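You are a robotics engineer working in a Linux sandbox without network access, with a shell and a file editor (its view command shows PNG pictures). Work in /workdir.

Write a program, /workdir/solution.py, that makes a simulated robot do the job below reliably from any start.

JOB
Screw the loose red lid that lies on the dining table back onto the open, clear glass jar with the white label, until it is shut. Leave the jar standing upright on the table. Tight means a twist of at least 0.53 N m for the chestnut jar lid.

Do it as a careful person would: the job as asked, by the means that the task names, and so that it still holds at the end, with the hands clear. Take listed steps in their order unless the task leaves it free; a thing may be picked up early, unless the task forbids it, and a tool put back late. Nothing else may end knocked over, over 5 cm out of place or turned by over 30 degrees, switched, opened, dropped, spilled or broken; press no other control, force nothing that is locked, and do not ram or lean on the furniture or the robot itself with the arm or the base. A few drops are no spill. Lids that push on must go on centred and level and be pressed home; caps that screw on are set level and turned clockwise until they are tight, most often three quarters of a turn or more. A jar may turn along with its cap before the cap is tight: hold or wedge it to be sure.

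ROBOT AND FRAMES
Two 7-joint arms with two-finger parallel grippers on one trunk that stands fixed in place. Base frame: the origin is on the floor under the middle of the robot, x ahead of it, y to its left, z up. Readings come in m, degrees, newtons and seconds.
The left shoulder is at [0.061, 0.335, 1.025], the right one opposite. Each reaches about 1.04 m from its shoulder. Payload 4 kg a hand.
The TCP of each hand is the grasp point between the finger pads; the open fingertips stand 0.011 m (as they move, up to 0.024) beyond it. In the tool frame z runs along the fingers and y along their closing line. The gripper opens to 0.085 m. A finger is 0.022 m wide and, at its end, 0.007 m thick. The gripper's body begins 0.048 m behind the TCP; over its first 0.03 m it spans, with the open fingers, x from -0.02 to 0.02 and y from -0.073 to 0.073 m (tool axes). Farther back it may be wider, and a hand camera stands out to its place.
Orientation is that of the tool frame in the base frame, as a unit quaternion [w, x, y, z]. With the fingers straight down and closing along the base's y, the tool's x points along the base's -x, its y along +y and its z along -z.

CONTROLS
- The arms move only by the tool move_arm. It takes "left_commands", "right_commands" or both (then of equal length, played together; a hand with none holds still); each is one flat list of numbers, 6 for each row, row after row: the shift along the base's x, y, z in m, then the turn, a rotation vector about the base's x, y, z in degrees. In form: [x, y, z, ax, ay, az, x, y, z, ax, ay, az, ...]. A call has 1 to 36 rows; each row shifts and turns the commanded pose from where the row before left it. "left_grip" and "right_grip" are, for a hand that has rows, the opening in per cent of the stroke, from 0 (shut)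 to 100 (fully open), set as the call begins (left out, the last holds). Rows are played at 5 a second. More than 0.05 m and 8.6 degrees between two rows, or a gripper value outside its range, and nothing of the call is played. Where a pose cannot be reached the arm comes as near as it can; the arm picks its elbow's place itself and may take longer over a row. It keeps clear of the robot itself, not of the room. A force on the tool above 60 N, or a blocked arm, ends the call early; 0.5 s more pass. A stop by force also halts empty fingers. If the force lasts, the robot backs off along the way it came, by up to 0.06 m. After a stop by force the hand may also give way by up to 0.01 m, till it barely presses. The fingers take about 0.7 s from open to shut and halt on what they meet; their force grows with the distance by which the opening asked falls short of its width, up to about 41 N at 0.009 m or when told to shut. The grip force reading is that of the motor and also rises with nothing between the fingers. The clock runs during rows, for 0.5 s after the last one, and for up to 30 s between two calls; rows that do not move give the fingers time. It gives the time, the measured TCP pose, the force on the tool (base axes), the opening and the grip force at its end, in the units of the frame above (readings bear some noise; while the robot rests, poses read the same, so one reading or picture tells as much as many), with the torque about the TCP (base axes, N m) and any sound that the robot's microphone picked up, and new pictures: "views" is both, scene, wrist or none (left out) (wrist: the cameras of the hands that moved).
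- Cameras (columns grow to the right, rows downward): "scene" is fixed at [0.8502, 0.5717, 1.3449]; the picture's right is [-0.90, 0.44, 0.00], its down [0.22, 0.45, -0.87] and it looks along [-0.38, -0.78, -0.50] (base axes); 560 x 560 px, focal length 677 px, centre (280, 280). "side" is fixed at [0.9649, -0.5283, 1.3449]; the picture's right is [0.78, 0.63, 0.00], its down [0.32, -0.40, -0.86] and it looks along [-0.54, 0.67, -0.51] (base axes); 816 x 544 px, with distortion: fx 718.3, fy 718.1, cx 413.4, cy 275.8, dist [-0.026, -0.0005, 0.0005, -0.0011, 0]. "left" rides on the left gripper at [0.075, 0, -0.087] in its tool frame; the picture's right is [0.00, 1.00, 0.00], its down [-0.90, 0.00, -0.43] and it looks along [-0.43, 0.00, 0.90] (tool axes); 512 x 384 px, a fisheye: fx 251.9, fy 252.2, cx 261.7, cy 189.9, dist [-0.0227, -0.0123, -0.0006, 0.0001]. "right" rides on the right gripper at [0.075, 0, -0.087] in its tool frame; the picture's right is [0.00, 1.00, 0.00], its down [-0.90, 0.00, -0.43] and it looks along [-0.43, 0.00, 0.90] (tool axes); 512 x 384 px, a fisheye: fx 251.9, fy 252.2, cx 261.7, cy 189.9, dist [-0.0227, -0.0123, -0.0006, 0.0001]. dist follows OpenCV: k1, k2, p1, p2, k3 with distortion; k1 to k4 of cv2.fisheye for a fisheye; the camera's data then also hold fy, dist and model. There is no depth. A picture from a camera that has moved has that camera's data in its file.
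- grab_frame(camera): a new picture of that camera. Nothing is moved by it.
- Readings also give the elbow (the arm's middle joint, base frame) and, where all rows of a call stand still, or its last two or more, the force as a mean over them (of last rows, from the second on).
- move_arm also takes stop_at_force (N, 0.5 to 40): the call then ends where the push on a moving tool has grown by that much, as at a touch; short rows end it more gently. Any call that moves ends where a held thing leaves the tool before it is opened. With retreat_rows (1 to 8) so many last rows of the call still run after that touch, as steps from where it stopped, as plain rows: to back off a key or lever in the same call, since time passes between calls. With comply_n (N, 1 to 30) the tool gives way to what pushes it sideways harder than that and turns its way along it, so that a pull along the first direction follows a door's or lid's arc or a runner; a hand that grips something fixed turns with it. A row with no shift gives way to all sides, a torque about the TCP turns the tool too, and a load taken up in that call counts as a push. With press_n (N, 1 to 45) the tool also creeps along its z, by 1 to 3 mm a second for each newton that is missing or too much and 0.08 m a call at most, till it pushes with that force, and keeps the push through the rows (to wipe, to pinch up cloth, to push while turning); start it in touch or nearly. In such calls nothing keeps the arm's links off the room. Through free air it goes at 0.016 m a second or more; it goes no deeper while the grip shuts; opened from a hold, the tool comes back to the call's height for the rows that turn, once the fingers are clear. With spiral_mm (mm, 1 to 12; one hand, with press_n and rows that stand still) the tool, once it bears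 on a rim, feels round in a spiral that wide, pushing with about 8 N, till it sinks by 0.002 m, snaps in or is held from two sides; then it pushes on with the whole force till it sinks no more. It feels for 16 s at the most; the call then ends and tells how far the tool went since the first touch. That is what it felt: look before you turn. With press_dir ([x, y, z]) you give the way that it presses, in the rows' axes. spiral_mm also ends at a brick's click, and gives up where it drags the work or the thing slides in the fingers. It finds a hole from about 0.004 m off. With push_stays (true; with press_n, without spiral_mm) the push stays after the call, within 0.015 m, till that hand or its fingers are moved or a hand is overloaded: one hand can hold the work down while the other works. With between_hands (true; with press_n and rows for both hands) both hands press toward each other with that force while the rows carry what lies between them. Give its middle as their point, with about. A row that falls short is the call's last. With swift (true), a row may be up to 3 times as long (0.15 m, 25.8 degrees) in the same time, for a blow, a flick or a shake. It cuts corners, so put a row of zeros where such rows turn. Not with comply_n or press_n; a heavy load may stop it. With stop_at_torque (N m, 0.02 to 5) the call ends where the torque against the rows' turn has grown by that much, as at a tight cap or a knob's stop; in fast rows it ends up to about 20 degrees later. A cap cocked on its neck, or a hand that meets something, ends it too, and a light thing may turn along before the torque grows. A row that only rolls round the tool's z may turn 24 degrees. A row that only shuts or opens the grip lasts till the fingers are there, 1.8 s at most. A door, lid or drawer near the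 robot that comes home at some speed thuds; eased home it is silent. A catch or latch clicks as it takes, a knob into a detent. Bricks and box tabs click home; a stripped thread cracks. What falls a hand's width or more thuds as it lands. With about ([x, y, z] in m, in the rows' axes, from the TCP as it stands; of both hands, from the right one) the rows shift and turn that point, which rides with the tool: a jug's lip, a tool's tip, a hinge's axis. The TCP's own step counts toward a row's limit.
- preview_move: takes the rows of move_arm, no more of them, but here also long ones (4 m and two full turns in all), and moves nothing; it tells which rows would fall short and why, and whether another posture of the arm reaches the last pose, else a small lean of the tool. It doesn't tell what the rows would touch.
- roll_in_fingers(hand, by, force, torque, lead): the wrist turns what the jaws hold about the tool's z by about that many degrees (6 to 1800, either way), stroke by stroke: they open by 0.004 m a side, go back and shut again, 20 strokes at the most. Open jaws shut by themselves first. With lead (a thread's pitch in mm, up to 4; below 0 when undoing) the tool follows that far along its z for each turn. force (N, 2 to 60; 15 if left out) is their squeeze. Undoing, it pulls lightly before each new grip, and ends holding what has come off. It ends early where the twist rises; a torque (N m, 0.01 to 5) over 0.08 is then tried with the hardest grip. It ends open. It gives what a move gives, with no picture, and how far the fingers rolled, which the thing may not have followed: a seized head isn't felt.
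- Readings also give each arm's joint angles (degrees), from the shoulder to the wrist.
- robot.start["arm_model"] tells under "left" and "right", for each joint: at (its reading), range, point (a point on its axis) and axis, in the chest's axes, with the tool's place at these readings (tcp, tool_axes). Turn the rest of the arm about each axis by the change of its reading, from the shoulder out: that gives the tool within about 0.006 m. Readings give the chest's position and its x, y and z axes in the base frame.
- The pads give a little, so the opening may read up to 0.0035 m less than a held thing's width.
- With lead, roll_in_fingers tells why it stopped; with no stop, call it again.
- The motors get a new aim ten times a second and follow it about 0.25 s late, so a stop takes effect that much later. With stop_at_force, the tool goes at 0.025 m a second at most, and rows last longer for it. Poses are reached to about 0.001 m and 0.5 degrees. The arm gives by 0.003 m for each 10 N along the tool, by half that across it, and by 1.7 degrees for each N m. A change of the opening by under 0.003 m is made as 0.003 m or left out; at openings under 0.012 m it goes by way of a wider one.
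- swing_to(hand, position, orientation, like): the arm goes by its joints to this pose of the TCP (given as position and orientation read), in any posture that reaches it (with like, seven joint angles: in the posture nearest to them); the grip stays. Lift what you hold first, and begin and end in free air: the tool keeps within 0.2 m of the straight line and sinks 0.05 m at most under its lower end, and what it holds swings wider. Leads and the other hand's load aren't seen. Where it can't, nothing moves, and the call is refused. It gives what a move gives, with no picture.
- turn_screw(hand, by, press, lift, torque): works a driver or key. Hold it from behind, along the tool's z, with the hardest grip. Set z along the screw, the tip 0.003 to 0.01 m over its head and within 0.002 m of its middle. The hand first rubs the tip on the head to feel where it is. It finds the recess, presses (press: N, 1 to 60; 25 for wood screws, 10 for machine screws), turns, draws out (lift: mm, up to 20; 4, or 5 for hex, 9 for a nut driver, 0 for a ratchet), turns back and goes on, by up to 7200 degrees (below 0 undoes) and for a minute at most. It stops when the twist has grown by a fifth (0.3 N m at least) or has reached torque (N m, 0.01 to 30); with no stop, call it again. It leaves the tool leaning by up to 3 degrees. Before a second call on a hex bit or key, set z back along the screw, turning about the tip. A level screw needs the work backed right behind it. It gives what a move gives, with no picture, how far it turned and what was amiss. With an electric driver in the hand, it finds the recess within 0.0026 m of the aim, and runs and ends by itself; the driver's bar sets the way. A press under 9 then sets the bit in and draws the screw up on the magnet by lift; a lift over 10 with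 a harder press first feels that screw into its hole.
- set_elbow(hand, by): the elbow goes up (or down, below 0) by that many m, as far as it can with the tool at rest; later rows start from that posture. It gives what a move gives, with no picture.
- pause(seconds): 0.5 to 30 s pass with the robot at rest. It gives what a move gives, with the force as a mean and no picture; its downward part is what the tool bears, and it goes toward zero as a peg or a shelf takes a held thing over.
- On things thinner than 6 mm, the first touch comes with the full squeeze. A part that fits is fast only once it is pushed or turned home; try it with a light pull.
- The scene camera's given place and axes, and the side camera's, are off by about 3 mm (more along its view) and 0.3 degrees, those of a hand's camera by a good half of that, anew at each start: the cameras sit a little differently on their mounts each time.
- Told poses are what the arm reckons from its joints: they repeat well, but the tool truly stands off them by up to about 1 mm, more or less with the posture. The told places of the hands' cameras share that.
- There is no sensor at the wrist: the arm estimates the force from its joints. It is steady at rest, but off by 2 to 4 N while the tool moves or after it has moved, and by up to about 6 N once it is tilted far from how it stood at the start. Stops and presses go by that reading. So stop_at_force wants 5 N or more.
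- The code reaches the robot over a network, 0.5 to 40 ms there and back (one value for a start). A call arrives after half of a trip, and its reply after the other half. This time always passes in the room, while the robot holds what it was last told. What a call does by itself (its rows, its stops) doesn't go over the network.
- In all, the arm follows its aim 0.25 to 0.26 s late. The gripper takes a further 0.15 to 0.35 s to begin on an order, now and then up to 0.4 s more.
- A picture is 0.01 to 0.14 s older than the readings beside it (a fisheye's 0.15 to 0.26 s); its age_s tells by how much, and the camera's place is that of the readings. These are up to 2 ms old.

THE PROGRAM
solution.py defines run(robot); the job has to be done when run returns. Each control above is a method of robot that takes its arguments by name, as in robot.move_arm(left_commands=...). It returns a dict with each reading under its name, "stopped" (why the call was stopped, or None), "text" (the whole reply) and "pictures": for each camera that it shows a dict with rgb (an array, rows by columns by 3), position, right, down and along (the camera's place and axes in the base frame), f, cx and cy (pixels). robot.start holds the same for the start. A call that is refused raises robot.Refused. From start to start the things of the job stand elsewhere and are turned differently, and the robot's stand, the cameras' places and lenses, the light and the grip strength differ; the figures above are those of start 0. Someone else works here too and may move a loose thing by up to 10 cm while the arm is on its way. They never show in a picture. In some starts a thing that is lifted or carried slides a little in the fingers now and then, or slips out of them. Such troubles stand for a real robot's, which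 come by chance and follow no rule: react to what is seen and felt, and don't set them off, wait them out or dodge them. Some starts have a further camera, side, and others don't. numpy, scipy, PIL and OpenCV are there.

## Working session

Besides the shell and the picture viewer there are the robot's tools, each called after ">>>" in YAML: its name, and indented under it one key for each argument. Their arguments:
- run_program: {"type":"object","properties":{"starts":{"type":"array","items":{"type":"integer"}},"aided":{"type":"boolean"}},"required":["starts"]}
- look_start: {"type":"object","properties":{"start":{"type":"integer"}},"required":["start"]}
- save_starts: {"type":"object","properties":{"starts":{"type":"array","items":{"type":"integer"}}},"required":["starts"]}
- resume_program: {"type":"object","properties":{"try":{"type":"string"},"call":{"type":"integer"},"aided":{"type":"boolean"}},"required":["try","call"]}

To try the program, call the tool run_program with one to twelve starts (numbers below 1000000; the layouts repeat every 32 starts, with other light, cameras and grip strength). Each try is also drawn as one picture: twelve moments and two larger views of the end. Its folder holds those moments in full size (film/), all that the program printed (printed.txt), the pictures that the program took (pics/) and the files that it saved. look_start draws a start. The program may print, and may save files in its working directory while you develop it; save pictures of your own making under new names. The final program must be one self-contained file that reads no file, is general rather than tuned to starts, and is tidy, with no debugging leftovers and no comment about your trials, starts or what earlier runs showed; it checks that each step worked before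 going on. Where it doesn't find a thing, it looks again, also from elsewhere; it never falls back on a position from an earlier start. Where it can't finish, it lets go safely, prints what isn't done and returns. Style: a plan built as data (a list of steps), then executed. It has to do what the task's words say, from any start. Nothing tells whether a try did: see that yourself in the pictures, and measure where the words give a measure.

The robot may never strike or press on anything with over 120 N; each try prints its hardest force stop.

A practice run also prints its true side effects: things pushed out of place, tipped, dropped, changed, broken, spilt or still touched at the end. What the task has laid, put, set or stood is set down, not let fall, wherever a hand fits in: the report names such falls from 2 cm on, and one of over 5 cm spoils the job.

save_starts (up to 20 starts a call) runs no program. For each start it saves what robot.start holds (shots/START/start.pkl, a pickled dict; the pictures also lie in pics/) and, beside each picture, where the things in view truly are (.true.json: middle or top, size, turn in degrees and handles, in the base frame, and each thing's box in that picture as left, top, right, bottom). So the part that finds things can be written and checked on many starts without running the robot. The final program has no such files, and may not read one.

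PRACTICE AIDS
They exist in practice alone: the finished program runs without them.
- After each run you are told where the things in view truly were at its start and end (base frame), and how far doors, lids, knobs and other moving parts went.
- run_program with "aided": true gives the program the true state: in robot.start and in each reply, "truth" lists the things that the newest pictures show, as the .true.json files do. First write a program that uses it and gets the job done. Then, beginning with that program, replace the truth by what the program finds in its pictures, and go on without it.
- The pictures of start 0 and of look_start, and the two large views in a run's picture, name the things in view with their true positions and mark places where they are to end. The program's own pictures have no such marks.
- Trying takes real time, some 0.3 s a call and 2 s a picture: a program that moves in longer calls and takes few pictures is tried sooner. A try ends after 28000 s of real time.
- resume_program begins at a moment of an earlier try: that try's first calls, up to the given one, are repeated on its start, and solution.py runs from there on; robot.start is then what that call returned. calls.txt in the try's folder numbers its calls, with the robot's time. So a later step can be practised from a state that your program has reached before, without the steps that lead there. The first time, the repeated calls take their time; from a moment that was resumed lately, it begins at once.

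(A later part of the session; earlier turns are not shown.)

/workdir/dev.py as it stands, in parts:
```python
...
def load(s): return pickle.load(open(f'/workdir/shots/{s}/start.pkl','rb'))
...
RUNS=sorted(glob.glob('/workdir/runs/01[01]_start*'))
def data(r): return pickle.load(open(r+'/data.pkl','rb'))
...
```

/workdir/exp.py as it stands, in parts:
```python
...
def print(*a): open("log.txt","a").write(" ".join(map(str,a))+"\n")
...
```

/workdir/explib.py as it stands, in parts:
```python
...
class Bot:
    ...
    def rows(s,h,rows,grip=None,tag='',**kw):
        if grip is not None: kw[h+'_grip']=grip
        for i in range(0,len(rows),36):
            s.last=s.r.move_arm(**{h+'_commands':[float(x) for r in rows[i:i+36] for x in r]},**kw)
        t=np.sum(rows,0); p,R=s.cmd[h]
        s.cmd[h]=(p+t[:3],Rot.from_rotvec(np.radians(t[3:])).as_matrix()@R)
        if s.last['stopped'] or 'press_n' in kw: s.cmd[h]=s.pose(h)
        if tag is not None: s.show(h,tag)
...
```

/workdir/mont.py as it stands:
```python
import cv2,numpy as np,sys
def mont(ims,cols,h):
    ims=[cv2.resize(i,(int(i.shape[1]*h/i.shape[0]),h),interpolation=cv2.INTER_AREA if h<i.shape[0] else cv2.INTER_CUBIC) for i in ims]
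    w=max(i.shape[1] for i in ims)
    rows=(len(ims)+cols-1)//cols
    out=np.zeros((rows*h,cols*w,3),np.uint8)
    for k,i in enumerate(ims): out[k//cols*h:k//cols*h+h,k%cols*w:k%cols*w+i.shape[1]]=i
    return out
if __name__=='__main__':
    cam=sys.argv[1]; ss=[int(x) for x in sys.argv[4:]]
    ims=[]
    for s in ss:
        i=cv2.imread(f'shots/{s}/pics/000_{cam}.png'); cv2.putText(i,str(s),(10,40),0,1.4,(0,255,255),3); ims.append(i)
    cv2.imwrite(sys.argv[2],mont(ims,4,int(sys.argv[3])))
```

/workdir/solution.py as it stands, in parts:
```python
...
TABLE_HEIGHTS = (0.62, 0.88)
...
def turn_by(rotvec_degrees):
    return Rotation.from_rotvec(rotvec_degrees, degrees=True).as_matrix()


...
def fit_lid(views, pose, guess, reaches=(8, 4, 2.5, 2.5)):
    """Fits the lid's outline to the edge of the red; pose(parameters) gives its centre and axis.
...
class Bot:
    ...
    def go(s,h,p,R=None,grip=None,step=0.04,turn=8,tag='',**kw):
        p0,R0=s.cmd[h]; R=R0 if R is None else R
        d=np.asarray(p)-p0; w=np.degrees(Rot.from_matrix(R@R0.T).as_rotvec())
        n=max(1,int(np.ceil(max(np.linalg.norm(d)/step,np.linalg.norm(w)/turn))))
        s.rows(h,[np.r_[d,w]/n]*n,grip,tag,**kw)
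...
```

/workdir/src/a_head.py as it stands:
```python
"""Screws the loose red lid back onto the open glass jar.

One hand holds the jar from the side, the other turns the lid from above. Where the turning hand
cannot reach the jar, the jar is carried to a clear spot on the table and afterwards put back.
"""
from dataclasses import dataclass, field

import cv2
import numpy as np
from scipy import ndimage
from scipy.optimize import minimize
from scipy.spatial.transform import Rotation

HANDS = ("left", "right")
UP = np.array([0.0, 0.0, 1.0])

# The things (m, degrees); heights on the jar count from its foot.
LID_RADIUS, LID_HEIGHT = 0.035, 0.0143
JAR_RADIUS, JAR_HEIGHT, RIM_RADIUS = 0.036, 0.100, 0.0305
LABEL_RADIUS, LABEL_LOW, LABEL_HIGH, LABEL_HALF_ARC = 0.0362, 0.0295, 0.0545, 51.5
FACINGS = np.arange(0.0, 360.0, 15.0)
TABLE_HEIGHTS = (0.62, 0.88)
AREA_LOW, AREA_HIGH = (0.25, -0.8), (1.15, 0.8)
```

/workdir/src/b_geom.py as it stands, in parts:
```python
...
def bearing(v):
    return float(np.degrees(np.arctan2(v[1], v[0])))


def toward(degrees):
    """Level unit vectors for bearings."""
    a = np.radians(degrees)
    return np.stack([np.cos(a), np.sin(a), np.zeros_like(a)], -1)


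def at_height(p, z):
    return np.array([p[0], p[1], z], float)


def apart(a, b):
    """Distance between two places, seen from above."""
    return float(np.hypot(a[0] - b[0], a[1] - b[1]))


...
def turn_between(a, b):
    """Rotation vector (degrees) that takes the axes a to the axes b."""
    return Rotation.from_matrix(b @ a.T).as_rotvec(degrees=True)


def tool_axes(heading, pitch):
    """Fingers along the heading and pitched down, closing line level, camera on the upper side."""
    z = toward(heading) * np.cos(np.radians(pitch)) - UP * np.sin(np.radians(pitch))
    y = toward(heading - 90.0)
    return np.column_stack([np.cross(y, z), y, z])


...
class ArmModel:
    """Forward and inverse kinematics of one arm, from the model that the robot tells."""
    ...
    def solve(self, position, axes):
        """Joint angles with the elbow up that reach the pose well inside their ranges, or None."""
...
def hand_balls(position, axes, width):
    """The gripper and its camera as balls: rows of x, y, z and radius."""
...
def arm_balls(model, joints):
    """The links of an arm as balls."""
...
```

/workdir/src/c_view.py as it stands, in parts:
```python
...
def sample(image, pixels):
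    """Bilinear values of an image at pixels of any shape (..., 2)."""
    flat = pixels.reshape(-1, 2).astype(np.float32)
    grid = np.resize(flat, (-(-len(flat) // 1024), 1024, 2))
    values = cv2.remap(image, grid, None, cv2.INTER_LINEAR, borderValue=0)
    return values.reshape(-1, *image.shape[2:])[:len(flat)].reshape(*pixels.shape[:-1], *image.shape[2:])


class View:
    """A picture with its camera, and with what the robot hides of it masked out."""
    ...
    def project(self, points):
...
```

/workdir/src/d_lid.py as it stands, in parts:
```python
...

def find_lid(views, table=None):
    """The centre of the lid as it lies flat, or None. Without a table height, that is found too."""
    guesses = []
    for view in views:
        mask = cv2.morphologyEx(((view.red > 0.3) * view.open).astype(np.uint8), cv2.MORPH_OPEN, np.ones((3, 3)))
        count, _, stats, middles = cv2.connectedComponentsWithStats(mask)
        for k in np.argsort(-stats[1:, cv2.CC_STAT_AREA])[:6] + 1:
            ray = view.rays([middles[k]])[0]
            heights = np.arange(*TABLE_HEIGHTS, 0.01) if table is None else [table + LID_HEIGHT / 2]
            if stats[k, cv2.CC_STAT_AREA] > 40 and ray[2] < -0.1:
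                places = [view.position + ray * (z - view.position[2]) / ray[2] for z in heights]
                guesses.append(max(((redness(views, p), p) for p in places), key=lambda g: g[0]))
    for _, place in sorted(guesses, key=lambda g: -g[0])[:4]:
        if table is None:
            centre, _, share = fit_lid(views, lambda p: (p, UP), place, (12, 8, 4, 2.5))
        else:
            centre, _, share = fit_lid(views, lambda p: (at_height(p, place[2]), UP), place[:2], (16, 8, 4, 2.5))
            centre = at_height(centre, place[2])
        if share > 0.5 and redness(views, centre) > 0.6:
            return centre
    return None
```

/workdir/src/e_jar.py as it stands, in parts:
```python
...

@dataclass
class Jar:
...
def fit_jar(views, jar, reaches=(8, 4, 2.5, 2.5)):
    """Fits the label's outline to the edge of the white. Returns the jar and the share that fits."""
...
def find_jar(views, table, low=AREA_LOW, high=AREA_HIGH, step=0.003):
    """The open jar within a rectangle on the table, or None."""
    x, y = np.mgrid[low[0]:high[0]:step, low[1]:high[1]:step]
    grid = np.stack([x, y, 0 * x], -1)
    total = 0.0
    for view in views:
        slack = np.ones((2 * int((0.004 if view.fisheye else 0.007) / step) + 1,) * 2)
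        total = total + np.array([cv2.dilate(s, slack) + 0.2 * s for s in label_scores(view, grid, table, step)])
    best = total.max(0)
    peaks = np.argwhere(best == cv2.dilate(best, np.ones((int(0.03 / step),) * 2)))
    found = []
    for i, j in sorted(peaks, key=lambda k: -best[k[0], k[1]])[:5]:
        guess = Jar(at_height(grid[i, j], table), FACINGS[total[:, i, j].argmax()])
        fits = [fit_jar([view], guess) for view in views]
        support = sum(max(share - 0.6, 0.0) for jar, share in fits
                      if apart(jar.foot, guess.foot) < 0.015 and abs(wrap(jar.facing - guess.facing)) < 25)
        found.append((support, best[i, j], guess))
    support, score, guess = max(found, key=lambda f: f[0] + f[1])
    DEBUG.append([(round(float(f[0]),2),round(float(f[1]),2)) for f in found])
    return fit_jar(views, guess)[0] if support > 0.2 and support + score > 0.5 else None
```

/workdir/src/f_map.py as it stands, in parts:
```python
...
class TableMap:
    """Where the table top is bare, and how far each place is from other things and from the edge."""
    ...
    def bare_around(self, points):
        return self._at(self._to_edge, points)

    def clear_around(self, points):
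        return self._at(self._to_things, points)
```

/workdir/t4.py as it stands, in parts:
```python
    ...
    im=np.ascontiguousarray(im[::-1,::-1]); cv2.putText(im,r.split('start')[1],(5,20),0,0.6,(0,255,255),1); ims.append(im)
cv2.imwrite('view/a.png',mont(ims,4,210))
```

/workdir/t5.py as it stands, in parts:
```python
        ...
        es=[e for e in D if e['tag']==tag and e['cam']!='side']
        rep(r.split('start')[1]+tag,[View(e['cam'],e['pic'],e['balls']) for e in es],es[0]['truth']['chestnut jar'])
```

```bash
cd /workdir && python3 - <<'E'
s=open('/workdir/src/e_jar.py').read()
s=s.replace("""    DEBUG.append([(round(float(f[0]),2),round(float(f[1]),2)) for f in found])
""","").replace("support > 0.2 and support + score > 0.5","support > 0.3 and support + score > 0.72")
open('/workdir/src/e_jar.py','w').write(s)
s=open('/workdir/src/d_lid.py').read()
s=s.replace('''def find_lid(views, table=None):
    """The centre of the lid as it lies flat, or None. Without a table height, that is found too."""''','''def find_lid(views, height=None):
    """The centre of the lid as it lies level at that height, or None. Without a height, that is found too."""''')
s=s.replace("if table is None else [table + LID_HEIGHT / 2]","if height is None else [height]").replace("if table is None:","if height is None:")
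open('/workdir/src/d_lid.py','w').write(s)
E
cat > src/g_rig.py <<'E'
# ---------------------------------------------------------------- the robot

class Setback(Exception):
    """A step did not come off."""


class Rig:
    """The robot's controls in terms of poses: pairs of a TCP position and the tool's axes."""

    STILL = [np.zeros(6)]

    def __init__(self, robot):
        self.robot, self.reading = robot, robot.start
        self.models = {hand: ArmModel(robot.start, hand) for hand in HANDS}
        self.cameras = list(robot.start["pictures"])

    def pose(self, hand):
        w, x, y, z = self.reading[f"{hand}_orientation"]
        return np.array(self.reading[f"{hand}_position"], float), Rotation.from_quat([x, y, z, w]).as_matrix()

    def width(self, hand):
        return self.reading[f"{hand}_width"]

    def force(self, hand):
        return np.array(self.reading[f"{hand}_wrist_force"], float)

    def twist(self, hand):
        return self.reading[f"{hand}_ft_torque"][2]

    def balls(self, hands=HANDS):
        return np.vstack([balls for hand in hands for balls in (
            arm_balls(self.models[hand], self.reading[f"{hand}_joint angles"]),
            hand_balls(*self.pose(hand), self.width(hand)))])

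    def look(self, cameras, hidden=None):
        hidden = self.balls() if hidden is None else hidden
        return [View(name, self.robot.grab_frame(camera=name)["pictures"][name], hidden) for name in cameras]

    def play(self, hand, rows, **options):
        """Plays rows with one hand. Returns why they were stopped, or None."""
        for first in range(0, len(rows), 36):
            commands = {f"{hand}_commands": np.ravel(rows[first:first + 36]).tolist()}
            self.reading = self.robot.move_arm(**commands, **options)
            if self.reading["stopped"]:
                break
        return self.reading["stopped"]

    def shift(self, hand, by, turn=(0, 0, 0), speed=0.15, **options):
        """Moves a hand by so much and lets it settle. Returns why it was stopped, or None."""
        count = int(max(np.linalg.norm(by) * 5 / speed, np.linalg.norm(turn) / min(8.0, 60 * speed))) + 1
        return self.play(hand, [np.r_[by, turn] / count] * count + self.STILL * 2, **options)

    def move(self, hand, position, axes, within=0.004, **options):
        """Takes a hand straight to a pose."""
        for _ in range(3):
            now, now_axes = self.pose(hand)
            stopped = self.shift(hand, position - now, turn_between(now_axes, axes), **options)
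            if stopped:
                raise Setback(f"the {hand} hand was stopped: {stopped}")
            miss = np.linalg.norm(position - self.pose(hand)[0])
            if miss < within:
                return
        if miss > 0.004:
            raise Setback(f"the {hand} hand fell short of its aim")

    def swing(self, hand, position, axes):
        """Takes a hand through free air to a pose, with the elbow up."""
        joints = self.models[hand].solve(position, axes)
        if joints is None:
            raise Setback(f"the {hand} hand has no posture for its aim")
        x, y, z, w = Rotation.from_matrix(axes).as_quat().tolist()
        self.reading = self.robot.swing_to(hand=hand, position=position.tolist(), orientation=[w, x, y, z],
                                           like=joints.tolist())
        self.move(hand, position, axes, within=0.01)

    def grip(self, hand, percent):
        self.play(hand, self.STILL, **{f"{hand}_grip": percent})

    def rest(self, seconds=0.6):
        self.reading = self.robot.pause(seconds=seconds)


E
cat > src/h_layout.py <<'E'
# ---------------------------------------------------------------- choosing hands and places

def side_grasp(foot, heading, back=0.0):
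    """The pose that takes the jar from the side, or stands that far back from it."""
    axes = tool_axes(heading, 10.0)
    return foot + 0.047 * UP - back * axes[:, 2], axes


def top_grasp(centre, heading, lean=0.0, above=0.0):
    """The pose that takes the lid from above with the fingertips just short of its lower edge."""
    axes = tool_axes(heading, 90.0 - lean)
    tips = centre + (0.0025 - LID_HEIGHT / 2 + 0.011 * np.sin(np.radians(lean))) * UP
    return tips - FINGERTIPS * axes[:, 2] + above * UP, axes


def jar_balls(foot):
    return np.array([[*(foot + h * UP), JAR_RADIUS + 0.002] for h in (0.025, 0.05, 0.075)])


def gap(a, b):
    """The least distance between two sets of balls."""
    return float(np.min(cdist(a[:, :3], b[:, :3]) - a[:, 3:] - b[:, 3]))


@dataclass
class Layout:
    """Which hand does what, and where."""
    holder: str
    turner: str
    fetch_heading: float
    spot: np.ndarray
    heading: float
    lid_spot: np.ndarray = None


class Planner:
    """Finds grasps and places that the arms reach and that keep clear of other things."""

    def __init__(self, models, table_map, table):
        self.models, self.map, self.table = models, table_map, table

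    def reaches(self, hand, *poses):
        return all(self.models[hand].solve(*pose) is not None for pose in poses)

    def clearance(self, balls):
        low = balls[balls[:, 2] - balls[:, 3] < self.table + 0.12]
        return float(np.min(self.map.clear_around(low) - low[:, 3], initial=1.0))

    def side_heading(self, hand, foot, wish=None):
        """The heading from which a hand best takes the jar, or None."""
        wish = bearing(foot - self.models[hand].shoulder) if wish is None else wish

        def cost(heading):
            room = min(self.clearance(hand_balls(*side_grasp(foot, heading, back), OPEN)) for back in (0.0, 0.07))
            return 2000 * max(0.025 - room, 0.0) + abs(heading - wish)

        return next((h for h in sorted(wish + np.arange(-45.0, 46.0, 5.0), key=cost)
                     if self.reaches(hand, side_grasp(foot, h), side_grasp(foot, h, STANDOFF))), None)

    def lid_grasp(self, hand, centre, others, leans=(0.0,)):
        """The heading and lean with which a hand takes the lid past other balls, or None."""
        out = bearing(centre - self.models[hand].shoulder)
        for lean in leans:
            def room(heading):
                balls = np.vstack([hand_balls(*top_grasp(centre, heading, lean, up), OPEN) for up in (0.0, 0.05, 0.1)])
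                return min(gap(balls, others), self.clearance(balls) + 0.03)

            rooms = {out + turn: room(out + turn) for turn in np.arange(-90.0, 91.0, 15.0) if lean == 0 or abs(turn) < 50}
            for heading in sorted(rooms, key=lambda h: 3000 * max(0.03 - rooms[h], 0.0) + abs(h - out))[:5]:
                if rooms[heading] > 0.008 and self.reaches(hand, *(top_grasp(centre, heading, lean, up) for up in (0.0, 0.12))):
                    return heading, lean
        return None

    def places(self, start, bare, margin):
        """Bare places that can be got to in a straight line from the start, the nearest and roomiest first."""
        places = self.map.grid[::3, ::3].reshape(-1, 3)
        places = places[self.map.bare_around(places) > bare]
        way = np.linspace(start, places, 12)
        needed = np.minimum(margin, self.map.bare_around(start) - 0.005)
        places = places[(self.map.bare_around(way) >= needed).all(0)]
        cost = np.linalg.norm(places - start, axis=1) + 3 * np.maximum(0.10 - self.map.bare_around(places), 0.0)
        return places[np.argsort(cost)]

    def turns_at(self, hand, foot, heading):
        centre = foot + LID_ON_RIM * UP
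        return self.reaches(hand, top_grasp(centre, heading, above=0.07),
                            *(top_grasp(centre, heading + turn) for turn in (-STROKE / 2, STROKE / 2)))

    def work_spot(self, holder, turner, foot):
        """Where the jar is to stand while the lid goes on, and the holder's heading there."""
        near = [p for p in [foot, *self.places(foot, 0.065, 0.05)] if apart(p, self.models[turner].shoulder) < 0.69]
        for spot in near[:40]:
            heading = self.side_heading(holder, spot)
            if heading is not None and self.turns_at(turner, spot, heading):
                return spot, heading
        return None

    def lid_spot(self, layout, foot, lid):
        """Where the lid is to lie meanwhile: out of the holder's way and in the turner's straight reach."""
        ways = np.linspace([*foot, layout.fetch_heading], [*layout.spot, layout.heading], 16)
        lanes = np.array([w[:3] - back * toward(w[3]) for w in ways for back in np.arange(0.0, 0.36, 0.04)])
        held = np.vstack([hand_balls(*side_grasp(layout.spot, layout.heading), 2 * JAR_RADIUS), jar_balls(layout.spot)])
        places = self.places(at_height(lid, self.table), 0.055, 0.04)
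        places = sorted(places, key=lambda p: apart(p, lid) + 2 * apart(p, layout.spot))
        tried = 0
        for place in [lid, *(at_height(p, lid[2]) for p in places)]:
            if np.min(cdist([place[:2]], lanes[:, :2])) < 0.11 or apart(place, self.models[layout.turner].shoulder) > 0.70:
                continue
            lifted = np.linspace(at_height(place, self.table), layout.spot, 8) + (LID_ON_RIM + HOVER) * UP
            over = np.vstack([hand_balls(*top_grasp(p, layout.heading), 2 * LID_RADIUS) for p in lifted])
            if gap(over, held) < 0.008 or min(apart(p, foot) for p in np.linspace(lid, place, 12)) < min(0.1, apart(lid, foot)):
                continue
            if self.lid_grasp(layout.turner, place, held + [0, 0, 0, 0.012]):
                return place
            tried += 1
            if tried > 60:
                break
        return None

    def layout(self, foot, lid):
        """The layout with the shortest way for the jar; without a lid place if the lid is on the jar."""
        layouts = []
        for holder, turner in (HANDS, HANDS[::-1]):
            fetch_heading = self.side_heading(holder, foot)
            work = None if fetch_heading is None else self.work_spot(holder, turner, foot)
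            if work:
                layouts.append(Layout(holder, turner, fetch_heading, *work))
        for layout in sorted(layouts, key=lambda l: apart(l.spot, foot)):
            if lid is None:
                return layout
            layout.lid_spot = self.lid_spot(layout, foot, lid)
            if layout.lid_spot is not None and self.lid_grasp(layout.turner, lid, jar_balls(foot), LEANS):
                return layout
        raise Setback("there is no place where both hands can work on the jar")


E
python3 - <<'E'
s=open('/workdir/src/a_head.py').read()
s=s.replace("from scipy.optimize import minimize\n","").replace("from scipy.spatial.transform","from scipy.spatial.distance import cdist\nfrom scipy.spatial.transform").replace("dataclass, field","dataclass")
s=s.rstrip()+'''
LID_ON_RIM, LID_SEATED, LID_TIGHT = 0.107, 0.099, 0.096  # heights of the lid's centre

# The hands.
OPEN, FINGERTIPS = 0.085, 0.0167  # the widest opening; how far the tips stand beyond the TCP when holding
STANDOFF, HOVER, CARRY_HEIGHT = 0.14, 0.025, 0.012
LEANS = (0.0, 10.0, 20.0, 30.0, 40.0)
STROKE = 80.0


'''
open('/workdir/src/a_head.py','w').write(s)
E
sed -i 's/\[a-f\]_/[a-h]_/' dev.py
cat > t6.py <<'E'
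from dev import *
import sys,time
ims=[]
for r in RUNS:
    D=data(r); es=[e for e in D if e['tag']=='s1' and e['cam'] in sys.argv[1:]]
    s=int(r.split('start')[1]); st=load(s%32)
    vs=[View(e['cam'],e['pic'],e['balls']) for e in es]
    vs+=[View(e['cam'],e['pic'],e['balls']) for e in D if e['tag']=='start' and e['cam'] in HANDS]
    lid=find_lid(vs); jar=at_height(es[0]['truth']['chestnut jar']['centre'],0.75)
    m=TableMap(vs,0.75,[lid,jar]); t0=time.time()
    P=Planner({h:ArmModel(st,h) for h in HANDS},m,0.75)
    px=vs[1].project(m.grid); im=(255*(sample(vs[1].rgb,px)[...,::-1]/255)**0.7).astype(np.uint8).copy()
    im[m.bare]=im[m.bare]*0.7+np.array([0,50,0])
    im=cv2.resize(im,None,fx=2,fy=2)
    def c(p,r,col): cv2.circle(im,(int((p[1]-AREA_LOW[1])*400),int((p[0]-AREA_LOW[0])*400)),int(r*400),col,1)
    try:
        L=P.layout(jar,lid)
        print(s,L.holder,'fetch %.0f'%L.fetch_heading,'W',L.spot[:2],'%.0f'%L.heading,'S',L.lid_spot[:2],'%.2f'%apart(L.lid_spot,lid),P.lid_grasp(L.turner,lid,jar_balls(jar),LEANS),'t %.1f'%(time.time()-t0))
        for b in np.vstack([hand_balls(*side_grasp(jar,L.fetch_heading),OPEN),hand_balls(*side_grasp(L.spot,L.heading),OPEN)]): c(b,b[3],(255,200,0))
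        c(L.spot,0.036,(255,255,255)); c(L.lid_spot,0.035,(0,255,255))
    except Setback as e: print(s,e,time.time()-t0)
    c(jar,0.036,(255,0,255))
    im=np.ascontiguousarray(im[::-1,::-1][30:,100:]); cv2.putText(im,str(s),(5,20),0,0.6,(0,255,255),1); ims.append(im)
cv2.imwrite('view/a.png',mont(ims,4,260))
E
python3 t6.py left right scene
```

```text
1 right fetch 29 W [0.715 0.13 ] 35 S [0.625 0.22 ] 0.17 (np.float64(-22.37912950004229), 0.0) t 0.2
11 left fetch -64 W [ 0.492 -0.528] -64 S [ 0.58 -0.44] 0.09 (np.float64(-38.247071447146844), 0.0) t 0.3
15 right fetch 19 W [0.7 0.1] 34 S [0.745 0.205] 0.10 (np.float64(-18.360036358793838), 10.0) t 0.1
21 right fetch 12 W [0.7 0.1] 34 S [0.745 0.205] 0.10 (np.float64(-18.38386678063461), 10.0) t 0.1
24 right fetch 3 W [ 0.655 -0.005] 34 S [0.7 0.1] 0.07 (np.float64(-26.112759581352925), 0.0) t 0.2
28 right fetch 15 W [0.7   0.085] 33 S [0.715 0.205] 0.10 (np.float64(-18.61628284831522), 10.0) t 0.1
3 right fetch 16 W [0.7   0.085] 33 S [0.715 0.205] 0.10 (np.float64(-18.577698451834785), 10.0) t 0.1
7 right fetch 19 W [0.67 0.04] 32 S [0.715 0.145] 0.11 (np.float64(-53.45365801417197), 10.0) t 0.2
34 right fetch 20 W [0.67 0.04] 32 S [0.715 0.145] 0.11 (np.float64(-23.708299777930982), 10.0) t 0.1
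36 right fetch 17 W [0.685 0.055] 32 S [0.64 0.16] 0.06 (np.float64(-20.42324363117168), 0.0) t 0.1
37 right fetch 10 W [0.67 0.04] 31 S [0.715 0.145] 0.07 (np.float64(-22.019781277829335), 0.0) t 0.1
41 right fetch 5 W [0.685 0.055] 32 S [0.73 0.16] 0.09 (np.float64(-22.14958560642966), 0.0) t 0.2
45 right fetch 5 W [ 0.655 -0.005] 24 S [0.7 0.1] 0.10 (np.float64(-27.426316059563728), 10.0) t 0.3
48 right fetch 26 W [0.7 0.1] 34 S [0.715 0.22 ] 0.11 (np.float64(-18.361462582885114), 10.0) t 0.1
52 right fetch 18 W [0.7   0.085] 33 S [0.6357 0.213 ] 0.00 (np.float64(-11.960680988875865), 0.0) t 0.0
55 right fetch 11 W [0.7   0.085] 33 S [0.745 0.19 ] 0.12 (np.float64(-20.08617887269854), 20.0) t 0.2
57 right fetch 6 W [0.67 0.04] 31 S [0.715 0.145] 0.11 (np.float64(-23.81106086299988), 10.0) t 0.3
59 right fetch 16 W [0.685 0.055] 32 S [0.64 0.16] 0.06 (np.float64(-20.90368874298758), 0.0) t 0.1
61 right fetch 26 W [0.7   0.085] 33 S [0.655 0.19 ] 0.13 (np.float64(-52.037810367716986), 0.0) t 0.1
62 left fetch -51 W [ 0.616 -0.35 ] -51 S [ 0.655 -0.2  ] 0.27 (np.float64(38.468860855092124), 0.0) t 0.2
```

View /workdir/view/a.png

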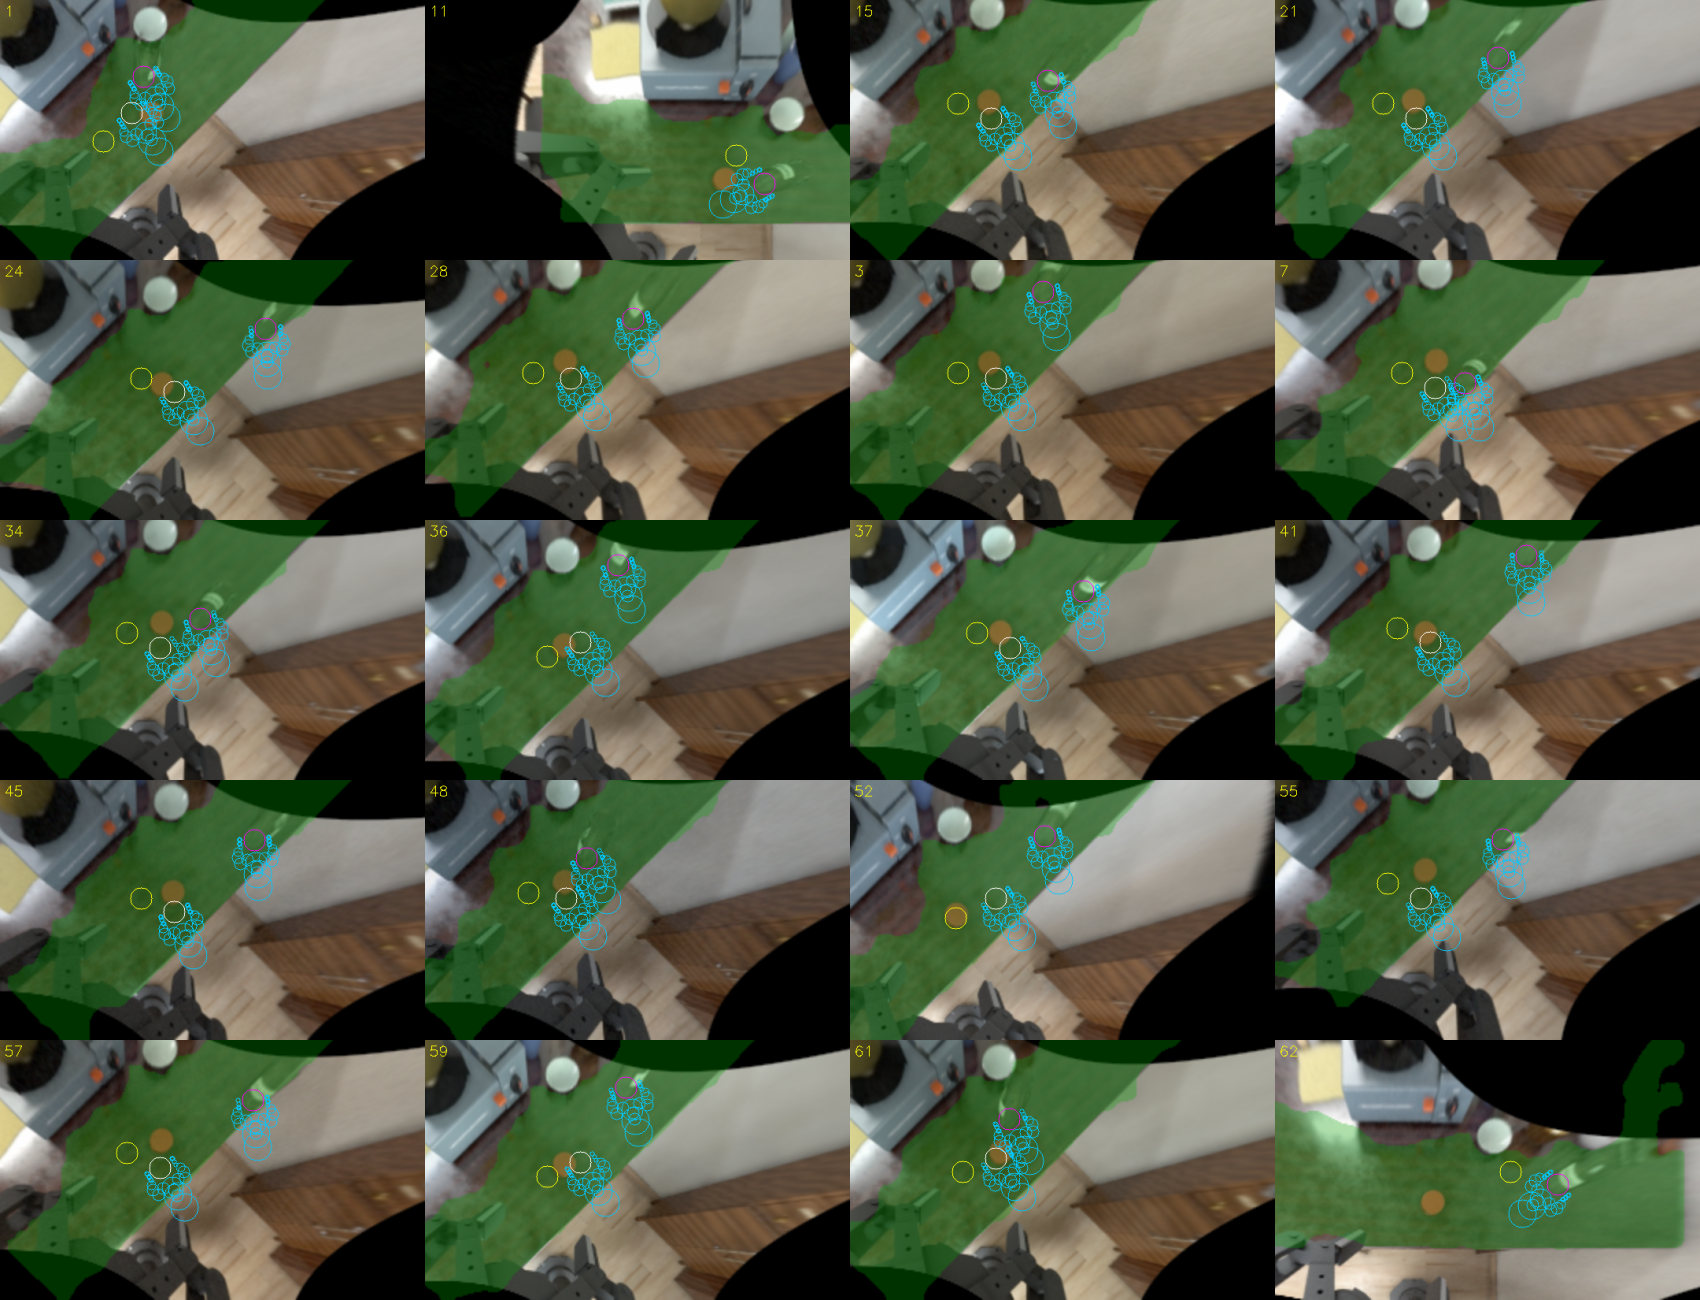

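```bash
cd /workdir && cat > src/i_job.py <<'E'
# ---------------------------------------------------------------- the steps

class Job:
    """What is known of the jar and the lid, and the steps that act on them."""

    def __init__(self, robot):
        self.rig = Rig(robot)
        self.first_views = [View(name, picture, self.rig.balls()) for name, picture in robot.start["pictures"].items()]
        self.table = self.planner = self.jar = self.lid = self.home = self.mouth = None
        self.lid_on = self.tight = False
        self.rest_height = {}

    # ---- looking

    def watch(self, hand, aim, height=0.24, farthest=0.55):
        """Takes a hand to where its camera overlooks a place on the table."""
        shoulder = self.rig.models[hand].shoulder
        heading, distance = bearing(aim - shoulder), apart(aim, shoulder)
        out = np.clip(distance - 0.28, 0.40, farthest)
        pitch = np.clip(np.degrees(np.arctan2(height + 0.10, distance - out)) - 20, 25, 75)
        self.rig.swing(hand, at_height(shoulder + out * toward(heading), aim[2] + height), tool_axes(heading, pitch))

    def recognise(self, views):
        """Finds the lid and the jar anew in the views, and tells whether both were there."""
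        self.lid = find_lid(views, None if self.table is None else self.table + LID_HEIGHT / 2)
        if self.lid is None:
            return False
        self.jar = find_jar(views, self.lid[2] - LID_HEIGHT / 2)
        return self.jar is not None

    def survey(self):
        """Looks over the table, from further places if need be, until the lid and the jar are found."""
        if self.table is None:
            self.recognise(self.first_views)
        known = [p for p in (self.lid, self.jar and self.jar.foot) if p is not None]
        level = min(p[2] for p in known) if known else TABLE_HEIGHTS[1]
        aims = [at_height(np.mean(known, 0), level)] if known else []
        aims += [at_height(np.average([AREA_LOW, AREA_HIGH], 0) + [0.0, y], level) for y in (0.0, -0.35, 0.35)]
        views = [view for view in self.first_views if view.name in HANDS and self.table is None]
        for aim in aims:
            for hand in sorted(HANDS, key=lambda h: apart(aim, self.rig.models[h].shoulder)):
                self.watch(hand, aim)
            views = [view for view in views if view.name in HANDS] + self.rig.look(self.rig.cameras)
            if self.recognise(views):
                break
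        else:
            raise Setback("the lid was not found" if self.lid is None else "the jar was not found")
        if self.table is None:
            self.table = self.jar.foot[2]
            self.planner = Planner(self.rig.models, TableMap(views, self.table, [self.lid, self.jar.foot]), self.table)

    def check_jar(self, hand):
        """Corrects the jar's place with a hand's camera, and returns by how much."""
        views = self.rig.look([hand])
        jar, share = fit_jar(views, self.jar, (12, 6, 4, 2.5))
        if share < 0.75:
            others = self.rig.look([name for name in self.rig.cameras if name != hand])
            jar = find_jar(views + others, self.table, self.jar.foot - 0.05, self.jar.foot + 0.05, 0.002)
        if jar is None or apart(jar.foot, self.jar.foot) > 0.02:
            raise Setback("the jar is no longer where it stood")
        change, self.jar = apart(jar.foot, self.jar.foot), jar
        return change

    def check_lid(self, hand):
        """Corrects the lying lid's place with a hand's camera, and returns by how much."""
        lid, _, share = fit_lid(self.rig.look([hand]), lambda p: (p, UP), self.lid, (20, 10, 4, 2.5))
        if share < 0.6 or np.linalg.norm(lid - self.lid) > 0.02:
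            raise Setback("the lid is no longer where it lay")
        change, self.lid = apart(lid, self.lid), lid
        return change

    # ---- holding and carrying

    def travel(self, hand, position, axes):
        """Takes a hand to a pose over the top of what stands on the table."""
        now, now_axes = self.rig.pose(hand)
        level = self.table + 0.16
        if apart(now, position) > 0.03:
            if now[2] < level - 0.005:
                self.rig.move(hand, at_height(now, level), now_axes)
            self.rig.move(hand, at_height(position, max(level, position[2])), axes, within=0.01, speed=0.2)
        self.rig.move(hand, position, axes)

    def holds(self, hand):
        return 0.064 < self.rig.width(hand) < 0.075

    def close_on(self, hand, thing):
        self.rig.grip(hand, 0)
        self.rest_height[hand] = self.rig.pose(hand)[0][2]
        if not self.holds(hand):
            raise Setback(f"the fingers did not close on the {thing}")

    def open_hand(self, hand):
        self.rig.grip(hand, 100)
        self.rest_height.pop(hand, None)
        if self.rig.width(hand) < OPEN - 0.004:
            raise Setback(f"the {hand} hand did not open")

    def carry(self, hand, thing, by, turn=0.0):
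        """Carries what a hand holds just over the table, sets it down and lets go."""
        rig = self.rig
        position, axes = rig.pose(hand)
        for goal in ((position + CARRY_HEIGHT * UP, axes), (position + by + CARRY_HEIGHT * UP, turn_by(turn * UP) @ axes)):
            rig.move(hand, *goal, speed=0.08)
            if not self.holds(hand):
                raise Setback(f"the {thing} slipped out of the fingers")
        self.lower(hand, self.rest_height[hand])
        self.open_hand(hand)

    def lower(self, hand, height):
        """Lowers a hand to a height, or until what it holds is borne."""
        for _ in range(2):
            if not self.rig.shift(hand, (height - self.rig.pose(hand)[0][2]) * UP, speed=0.02, stop_at_force=10):
                break

    def take_jar(self, hand, heading, from_afar=True):
        """Closes in on the jar from the side, with an eye on it, and grips it."""
        rig = self.rig
        if from_afar:
            self.travel(hand, *side_grasp(self.jar.foot, heading, STANDOFF))
            self.check_jar(hand)
        for _ in range(4):
            rig.move(hand, *side_grasp(self.jar.foot, heading, 0.075), speed=0.08)
            if self.check_jar(hand) < 0.004:
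                break
        else:
            raise Setback("the jar does not keep still")
        rig.move(hand, *side_grasp(self.jar.foot, heading, 0.06), speed=0.08)
        rig.move(hand, *side_grasp(self.jar.foot, heading), speed=0.06)
        self.close_on(hand, "jar")

    def take_lid(self, hand, others, leans):
        """Comes down over the lid, with an eye on it, and grips it by its edge."""
        grasp = self.planner.lid_grasp(hand, self.lid, others, leans)
        if grasp is None:
            raise Setback("the lid cannot be gripped where it lies")
        self.travel(hand, *top_grasp(self.lid, *grasp, 0.12))
        self.check_lid(hand)
        for _ in range(4):
            self.rig.move(hand, *top_grasp(self.lid, *grasp, 0.03))
            if self.check_lid(hand) < 0.003:
                break
        else:
            raise Setback("the lid does not keep still")
        self.rig.move(hand, *top_grasp(self.lid, *grasp), speed=0.05, within=0.002)
        self.close_on(hand, "lid")

    def put_lid_aside(self, hand, place):
        self.take_lid(hand, jar_balls(self.jar.foot), LEANS)
        self.carry(hand, "lid", at_height(place - self.lid, 0.0))
        self.lid = at_height(place, self.lid[2])
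        self.rig.shift(hand, 0.05 * UP)
        self.check_lid(hand)
        self.stand_by(hand)

    def stand_by(self, hand):
        """Lifts an open hand clear and has it watch the jar."""
        position, axes = self.rig.pose(hand)
        self.rig.move(hand, at_height(position, max(position[2], self.table + 0.17)), axes, within=0.01)
        self.watch(hand, self.jar.foot, farthest=0.48)

    def move_jar(self, hand, heading, place, new_heading):
        """Carries the gripped jar to a place and lets go of it there."""
        self.home = self.home or self.jar
        self.carry(hand, "jar", at_height(place - self.jar.foot, 0.0), new_heading - heading)
        self.jar = Jar(at_height(place, self.table), self.jar.facing + new_heading - heading)


E
cat > src/z_exp.py <<'E'
def run(robot):
    job = Job(robot); rig = job.rig
    job.survey()
    L = job.planner.layout(job.jar.foot, job.lid)
    if apart(L.lid_spot, job.lid) > 0.001:
        job.put_lid_aside(L.turner, L.lid_spot)
    for k in range(3):
        try:
            job.take_jar(L.holder, L.fetch_heading); break
        except Setback as e:
            print(e); job.stand_by(L.holder); job.survey(); L = job.planner.layout(job.jar.foot, job.lid)
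            if apart(L.lid_spot, job.lid) > 0.001:
                job.put_lid_aside(L.turner, L.lid_spot)
    if apart(L.spot, job.jar.foot) > 0.02:
        job.move_jar(L.holder, L.fetch_heading, L.spot, L.heading)
        job.take_jar(L.holder, L.heading, False)
    c = job.jar.foot + LID_ON_RIM * UP; t = toward(L.heading); n = toward(L.heading + 90)
    s = np.sign((rig.models[L.turner].shoulder - c) @ n)
    for k, (f, l, up) in enumerate(((-0.075, 0, 0.09), (-0.04, 0, 0.05), (0, 0, 0.05), (0, 0, 0.025), (0.03, 0.02, 0.025), (-0.04, 0.07, 0.04), (0.0, 0.1, 0.03))):
        pose = top_grasp(c + f * t + s * l * n, L.heading, 0, up)
        if k == 0: job.travel(L.turner, *pose)
        else: rig.move(L.turner, *pose)
        mark('top%d' % k); rig.look([L.turner])
    mark('holder'); rig.look([L.holder])
E
cat > devhook.py <<'E'

# ---- dev only
import pickle, traceback, time as _time
_print = print
np.set_printoptions(precision=4, suppress=True, linewidth=220)
_LOG = open('log.txt', 'w'); _DATA = []; _S = dict(tag='', truth={}, clock=0.0)
def log(*a): _LOG.write(' '.join(map(str, a)) + '\n'); _LOG.flush()
def mark(tag): _S['tag'] = tag
def _truth(r):
    for t in r.get('truth') or []: _S['truth'][t['name']] = t
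    return ' | '.join('%s %s y%.0f t%s' % (t['name'][9:], t['centre'], t['yaw'], t['tilt']) for t in r.get('truth') or [] if t['name'].startswith('chestnut jar'))
class _Spy:
    def __init__(s, robot): s.r = robot; s.start = robot.start; s.Refused = robot.Refused; s.n = 0; _truth(robot.start)
    def __getattr__(s, name):
        def call(**kw):
            s.n += 1
            try: r = getattr(s.r, name)(**kw)
            except s.r.Refused as e:
                log('  #%d' % s.n, name, 'REFUSED', e); raise
            hs = [h for h in HANDS if h + '_commands' in kw or kw.get('hand') == h] or (HANDS if name == 'pause' else [])
            txt = ''
            for h in hs:
                if h + '_commands' in kw:
                    rows = np.reshape(kw[h + '_commands'], (-1, 6)); txt += ' d%s n%d' % (np.round(rows.sum(0) * [1e3, 1e3, 1e3, 1, 1, 1], 1), len(rows))
                w, x, y, z = r[h + '_orientation']; R = Rotation.from_quat([x, y, z, w]).as_matrix()
                txt += ' %s p%s hd%.1f pt%.1f rl%.1f F%s T%s w%.4f' % (h[0], np.array(r[h + '_position']), bearing(R[:, 1]) + 90, np.degrees(np.arctan2(-R[2, 2], R[2, 0])), np.degrees(R[2, 1]), np.array(r[h + '_wrist_force']), np.array(r[h + '_ft_torque']), r[h + '_width'])
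                if name == 'swing_to' or 'press_n' in kw: txt += ' q%s' % np.round(r[h + '_joint angles'])
            opts = {k: v for k, v in kw.items() if not k.endswith('commands') and k not in ('hand', 'position', 'orientation', 'like')}
            _S['clock'] = r.get('clock', _S['clock'])
            log('  #%d t%.1f' % (s.n, _S['clock']), name[:5], opts or '', txt, ('STOP ' + r['stopped']) if r.get('stopped') else '', r.get('sound') or '', _truth(r))
            if name == 'grab_frame': _S['pic'] = r['pictures']
            return r
        return call
_look = Rig.look
def _spy_look(self, cameras, hidden=None):
    out = []
    for c in cameras:
        out += _look(self, [c], hidden)
        _DATA.append(dict(tag=_S['tag'], cam=c, n=self.robot.n, pic=_S['pic'][c], balls=self.balls() if hidden is None else hidden, truth=dict(_S['truth']), poses={h: self.pose(h) for h in HANDS}, widths={h: self.width(h) for h in HANDS}))
    return out
Rig.look = _spy_look
def _trace(name):
    f = getattr(Job, name)
    def g(self, *a, **k):
        old = _S['tag']; mark(name)
        if not name.startswith(('check', 'recognise')): log('>', name, *[x for x in a if not isinstance(x, (list, np.ndarray)) or np.size(x) < 4])
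        try: r = f(self, *a, **k)
        except Setback as e:
            log('!!', name, e); raise
        finally: mark(old)
        if name.startswith(('check', 'recognise', 'measure')): log('=', name, r, 'jar', self.jar, 'lid', self.lid)
        return r
    setattr(Job, name, g)
for _n in list(vars(Job)):
    if not _n.startswith('_') and callable(getattr(Job, _n)) and _n not in ('holds', 'travel', 'lower', 'open_hand', 'close_on', 'watch'): _trace(_n)
_run = run
def run(robot):
    try: _run(_Spy(robot))
    except Exception: _print(traceback.format_exc()[-600:])
    finally: pickle.dump(_DATA, open('data.pkl', 'wb'))
E
cat > build.py <<'E'
import glob,sys
parts=sorted(glob.glob('/workdir/src/[a-y]_*.py'))
if 'exp' in sys.argv: parts=[p for p in parts if not p.endswith('j_run.py')]+['/workdir/src/z_exp.py']
s='\n\n\n'.join(open(p).read().strip('\n') for p in parts)+'\n'
if 'dev' in sys.argv or 'exp' in sys.argv: s+=open('/workdir/devhook.py').read()
compile(s,'solution.py','exec')
open('/workdir/solution.py','w').write(s); print(len(s.splitlines()),'lines')
E
python3 build.py exp
```

```text
922 lines
```

>>> run_program:
  starts: [1,11,24]
  aided: true

```text
start 1: the program ran to its end; ended at 0 s after 0 calls; force stops 0; side effects: none; picture: runs/012_start1/film.png
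truly, at the start (base frame, m): chestnut jar middle [0.831, 0.093, 0.8], turned 61.0 degrees
truly, at the end (base frame, m): chestnut jar middle [0.831, 0.093, 0.8], turned 61.0 degrees
909, in g
    try: r = f(self, *a, **k)
             ~^^^^^^^^^^^^^^^
  File "solution.py", line 712, in survey
    self.watch(hand, aim)
    ~~~~~~~~~~^^^^^^^^^^^
  File "solution.py", line 691, in watch
    self.rig.swing(hand, at_height(shoulder + out * toward(heading), aim[2] + height), tool_axes(heading, pitch))
    ~~~~~~~~~~~~~~^^^^^^^^^^^^^^^^^^^^^^^^^^^^^^^^^^^^^^^^^^^^^^^^^^^^^^^^^^^^^^^^^^^^^^^^^^^^^^^^^^^^^^^^^^^^^^^
  File "solution.py", line 522, in swing
    raise Setback(f"the {hand} hand has no posture for its aim")
<run_path>.Setback: the left hand has no posture for its aim

start 11: the program ran to its end; ended at 67 s after 48 calls; force stops 0; side effects: nut jar is still touched; picture: runs/012_start11/film.png
truly, at the start (base frame, m): chestnut jar middle [0.492, -0.528, 0.8], turned 141.0 degrees; chestnut jar lid middle [0.5, -0.4, 0.757], turned -90.0 degrees; side dish middle [0.69, -0.58, 0.762], turned -90.0 degrees; table stove knob middle [0.735, -0.44, 0.798], turned to 0.0 degrees (shut 0.0, open 140.0); cartridge lock lever middle [0.731, -0.373, 0.808], slid to 0.0 (shut 0.0, open 0.024)
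truly, at the end (base frame, m): chestnut jar middle [0.492, -0.528, 0.8], turned 141.0 degrees; chestnut jar lid middle [0.58, -0.455, 0.757], turned -90.0 degrees; side dish middle [0.69, -0.58, 0.762], turned -90.0 degrees; table stove knob middle [0.735, -0.44, 0.798], turned to 0.0 degrees (shut 0.0, open 140.0); cartridge lock lever middle [0.731, -0.373, 0.808], slid to 0.0 (shut 0.0, open 0.024); brass bowl middle [0.72, -0.73, 0.778], turned -90.0 degrees; tea cup middle [0.83, -0.585, 0.781], turned -90.0 degrees; table soy sauce bottle middle [0.84, -0.72, 0.824], turned -90.0 degrees; lid middle [0.84, -0.72, 0.893], turned -90.0 degrees; cartridge cover middle [0.891, -0.441, 0.842], turned to -0.0 degrees (shut 0.0, open 110.0); soup bowl middle [0.71, -0.89, 0.781], turned -90.0 degrees; gas cartridge middle [0.905, -0.441, 0.799], turned -90.0 degrees; tea cup middle [0.92, -0.6, 0.781], turned -90.0 degrees
truly, parts that move: table stove knob turns from 0 (shut) to 140 (open) degrees: 0 at the start, 0 to 0 on the way, 0 at the end; cartridge lock lever slides from 0 (shut) to 24 (open) mm: 0 at the start, 0 to 0 on the way, 0 at the end; cartridge cover turns from 0 (shut) to 110 (open) degrees: -0 at the start, -0 to -0 on the way, -0 at the end

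start 24: the program ran to its end; ended at 0 s after 0 calls; force stops 0; side effects: none; picture: runs/012_start24/film.png
truly, at the start (base frame, m): chestnut jar middle [0.856, -0.294, 0.8], turned -120.0 degrees; chestnut jar lid middle [0.672, 0.036, 0.757], turned -45.0 degrees
truly, at the end (base frame, m): chestnut jar middle [0.856, -0.294, 0.8], turned -120.0 degrees; chestnut jar lid middle [0.672, 0.036, 0.757], turned -45.0 degrees
09, in g
    try: r = f(self, *a, **k)
             ~^^^^^^^^^^^^^^^
  File "solution.py", line 712, in survey
    self.watch(hand, aim)
    ~~~~~~~~~~^^^^^^^^^^^
  File "solution.py", line 691, in watch
    self.rig.swing(hand, at_height(shoulder + out * toward(heading), aim[2] + height), tool_axes(heading, pitch))
    ~~~~~~~~~~~~~~^^^^^^^^^^^^^^^^^^^^^^^^^^^^^^^^^^^^^^^^^^^^^^^^^^^^^^^^^^^^^^^^^^^^^^^^^^^^^^^^^^^^^^^^^^^^^^^
  File "solution.py", line 522, in swing
    raise Setback(f"the {hand} hand has no posture for its aim")
<run_path>.Setback: the right hand has no posture for its aim
```

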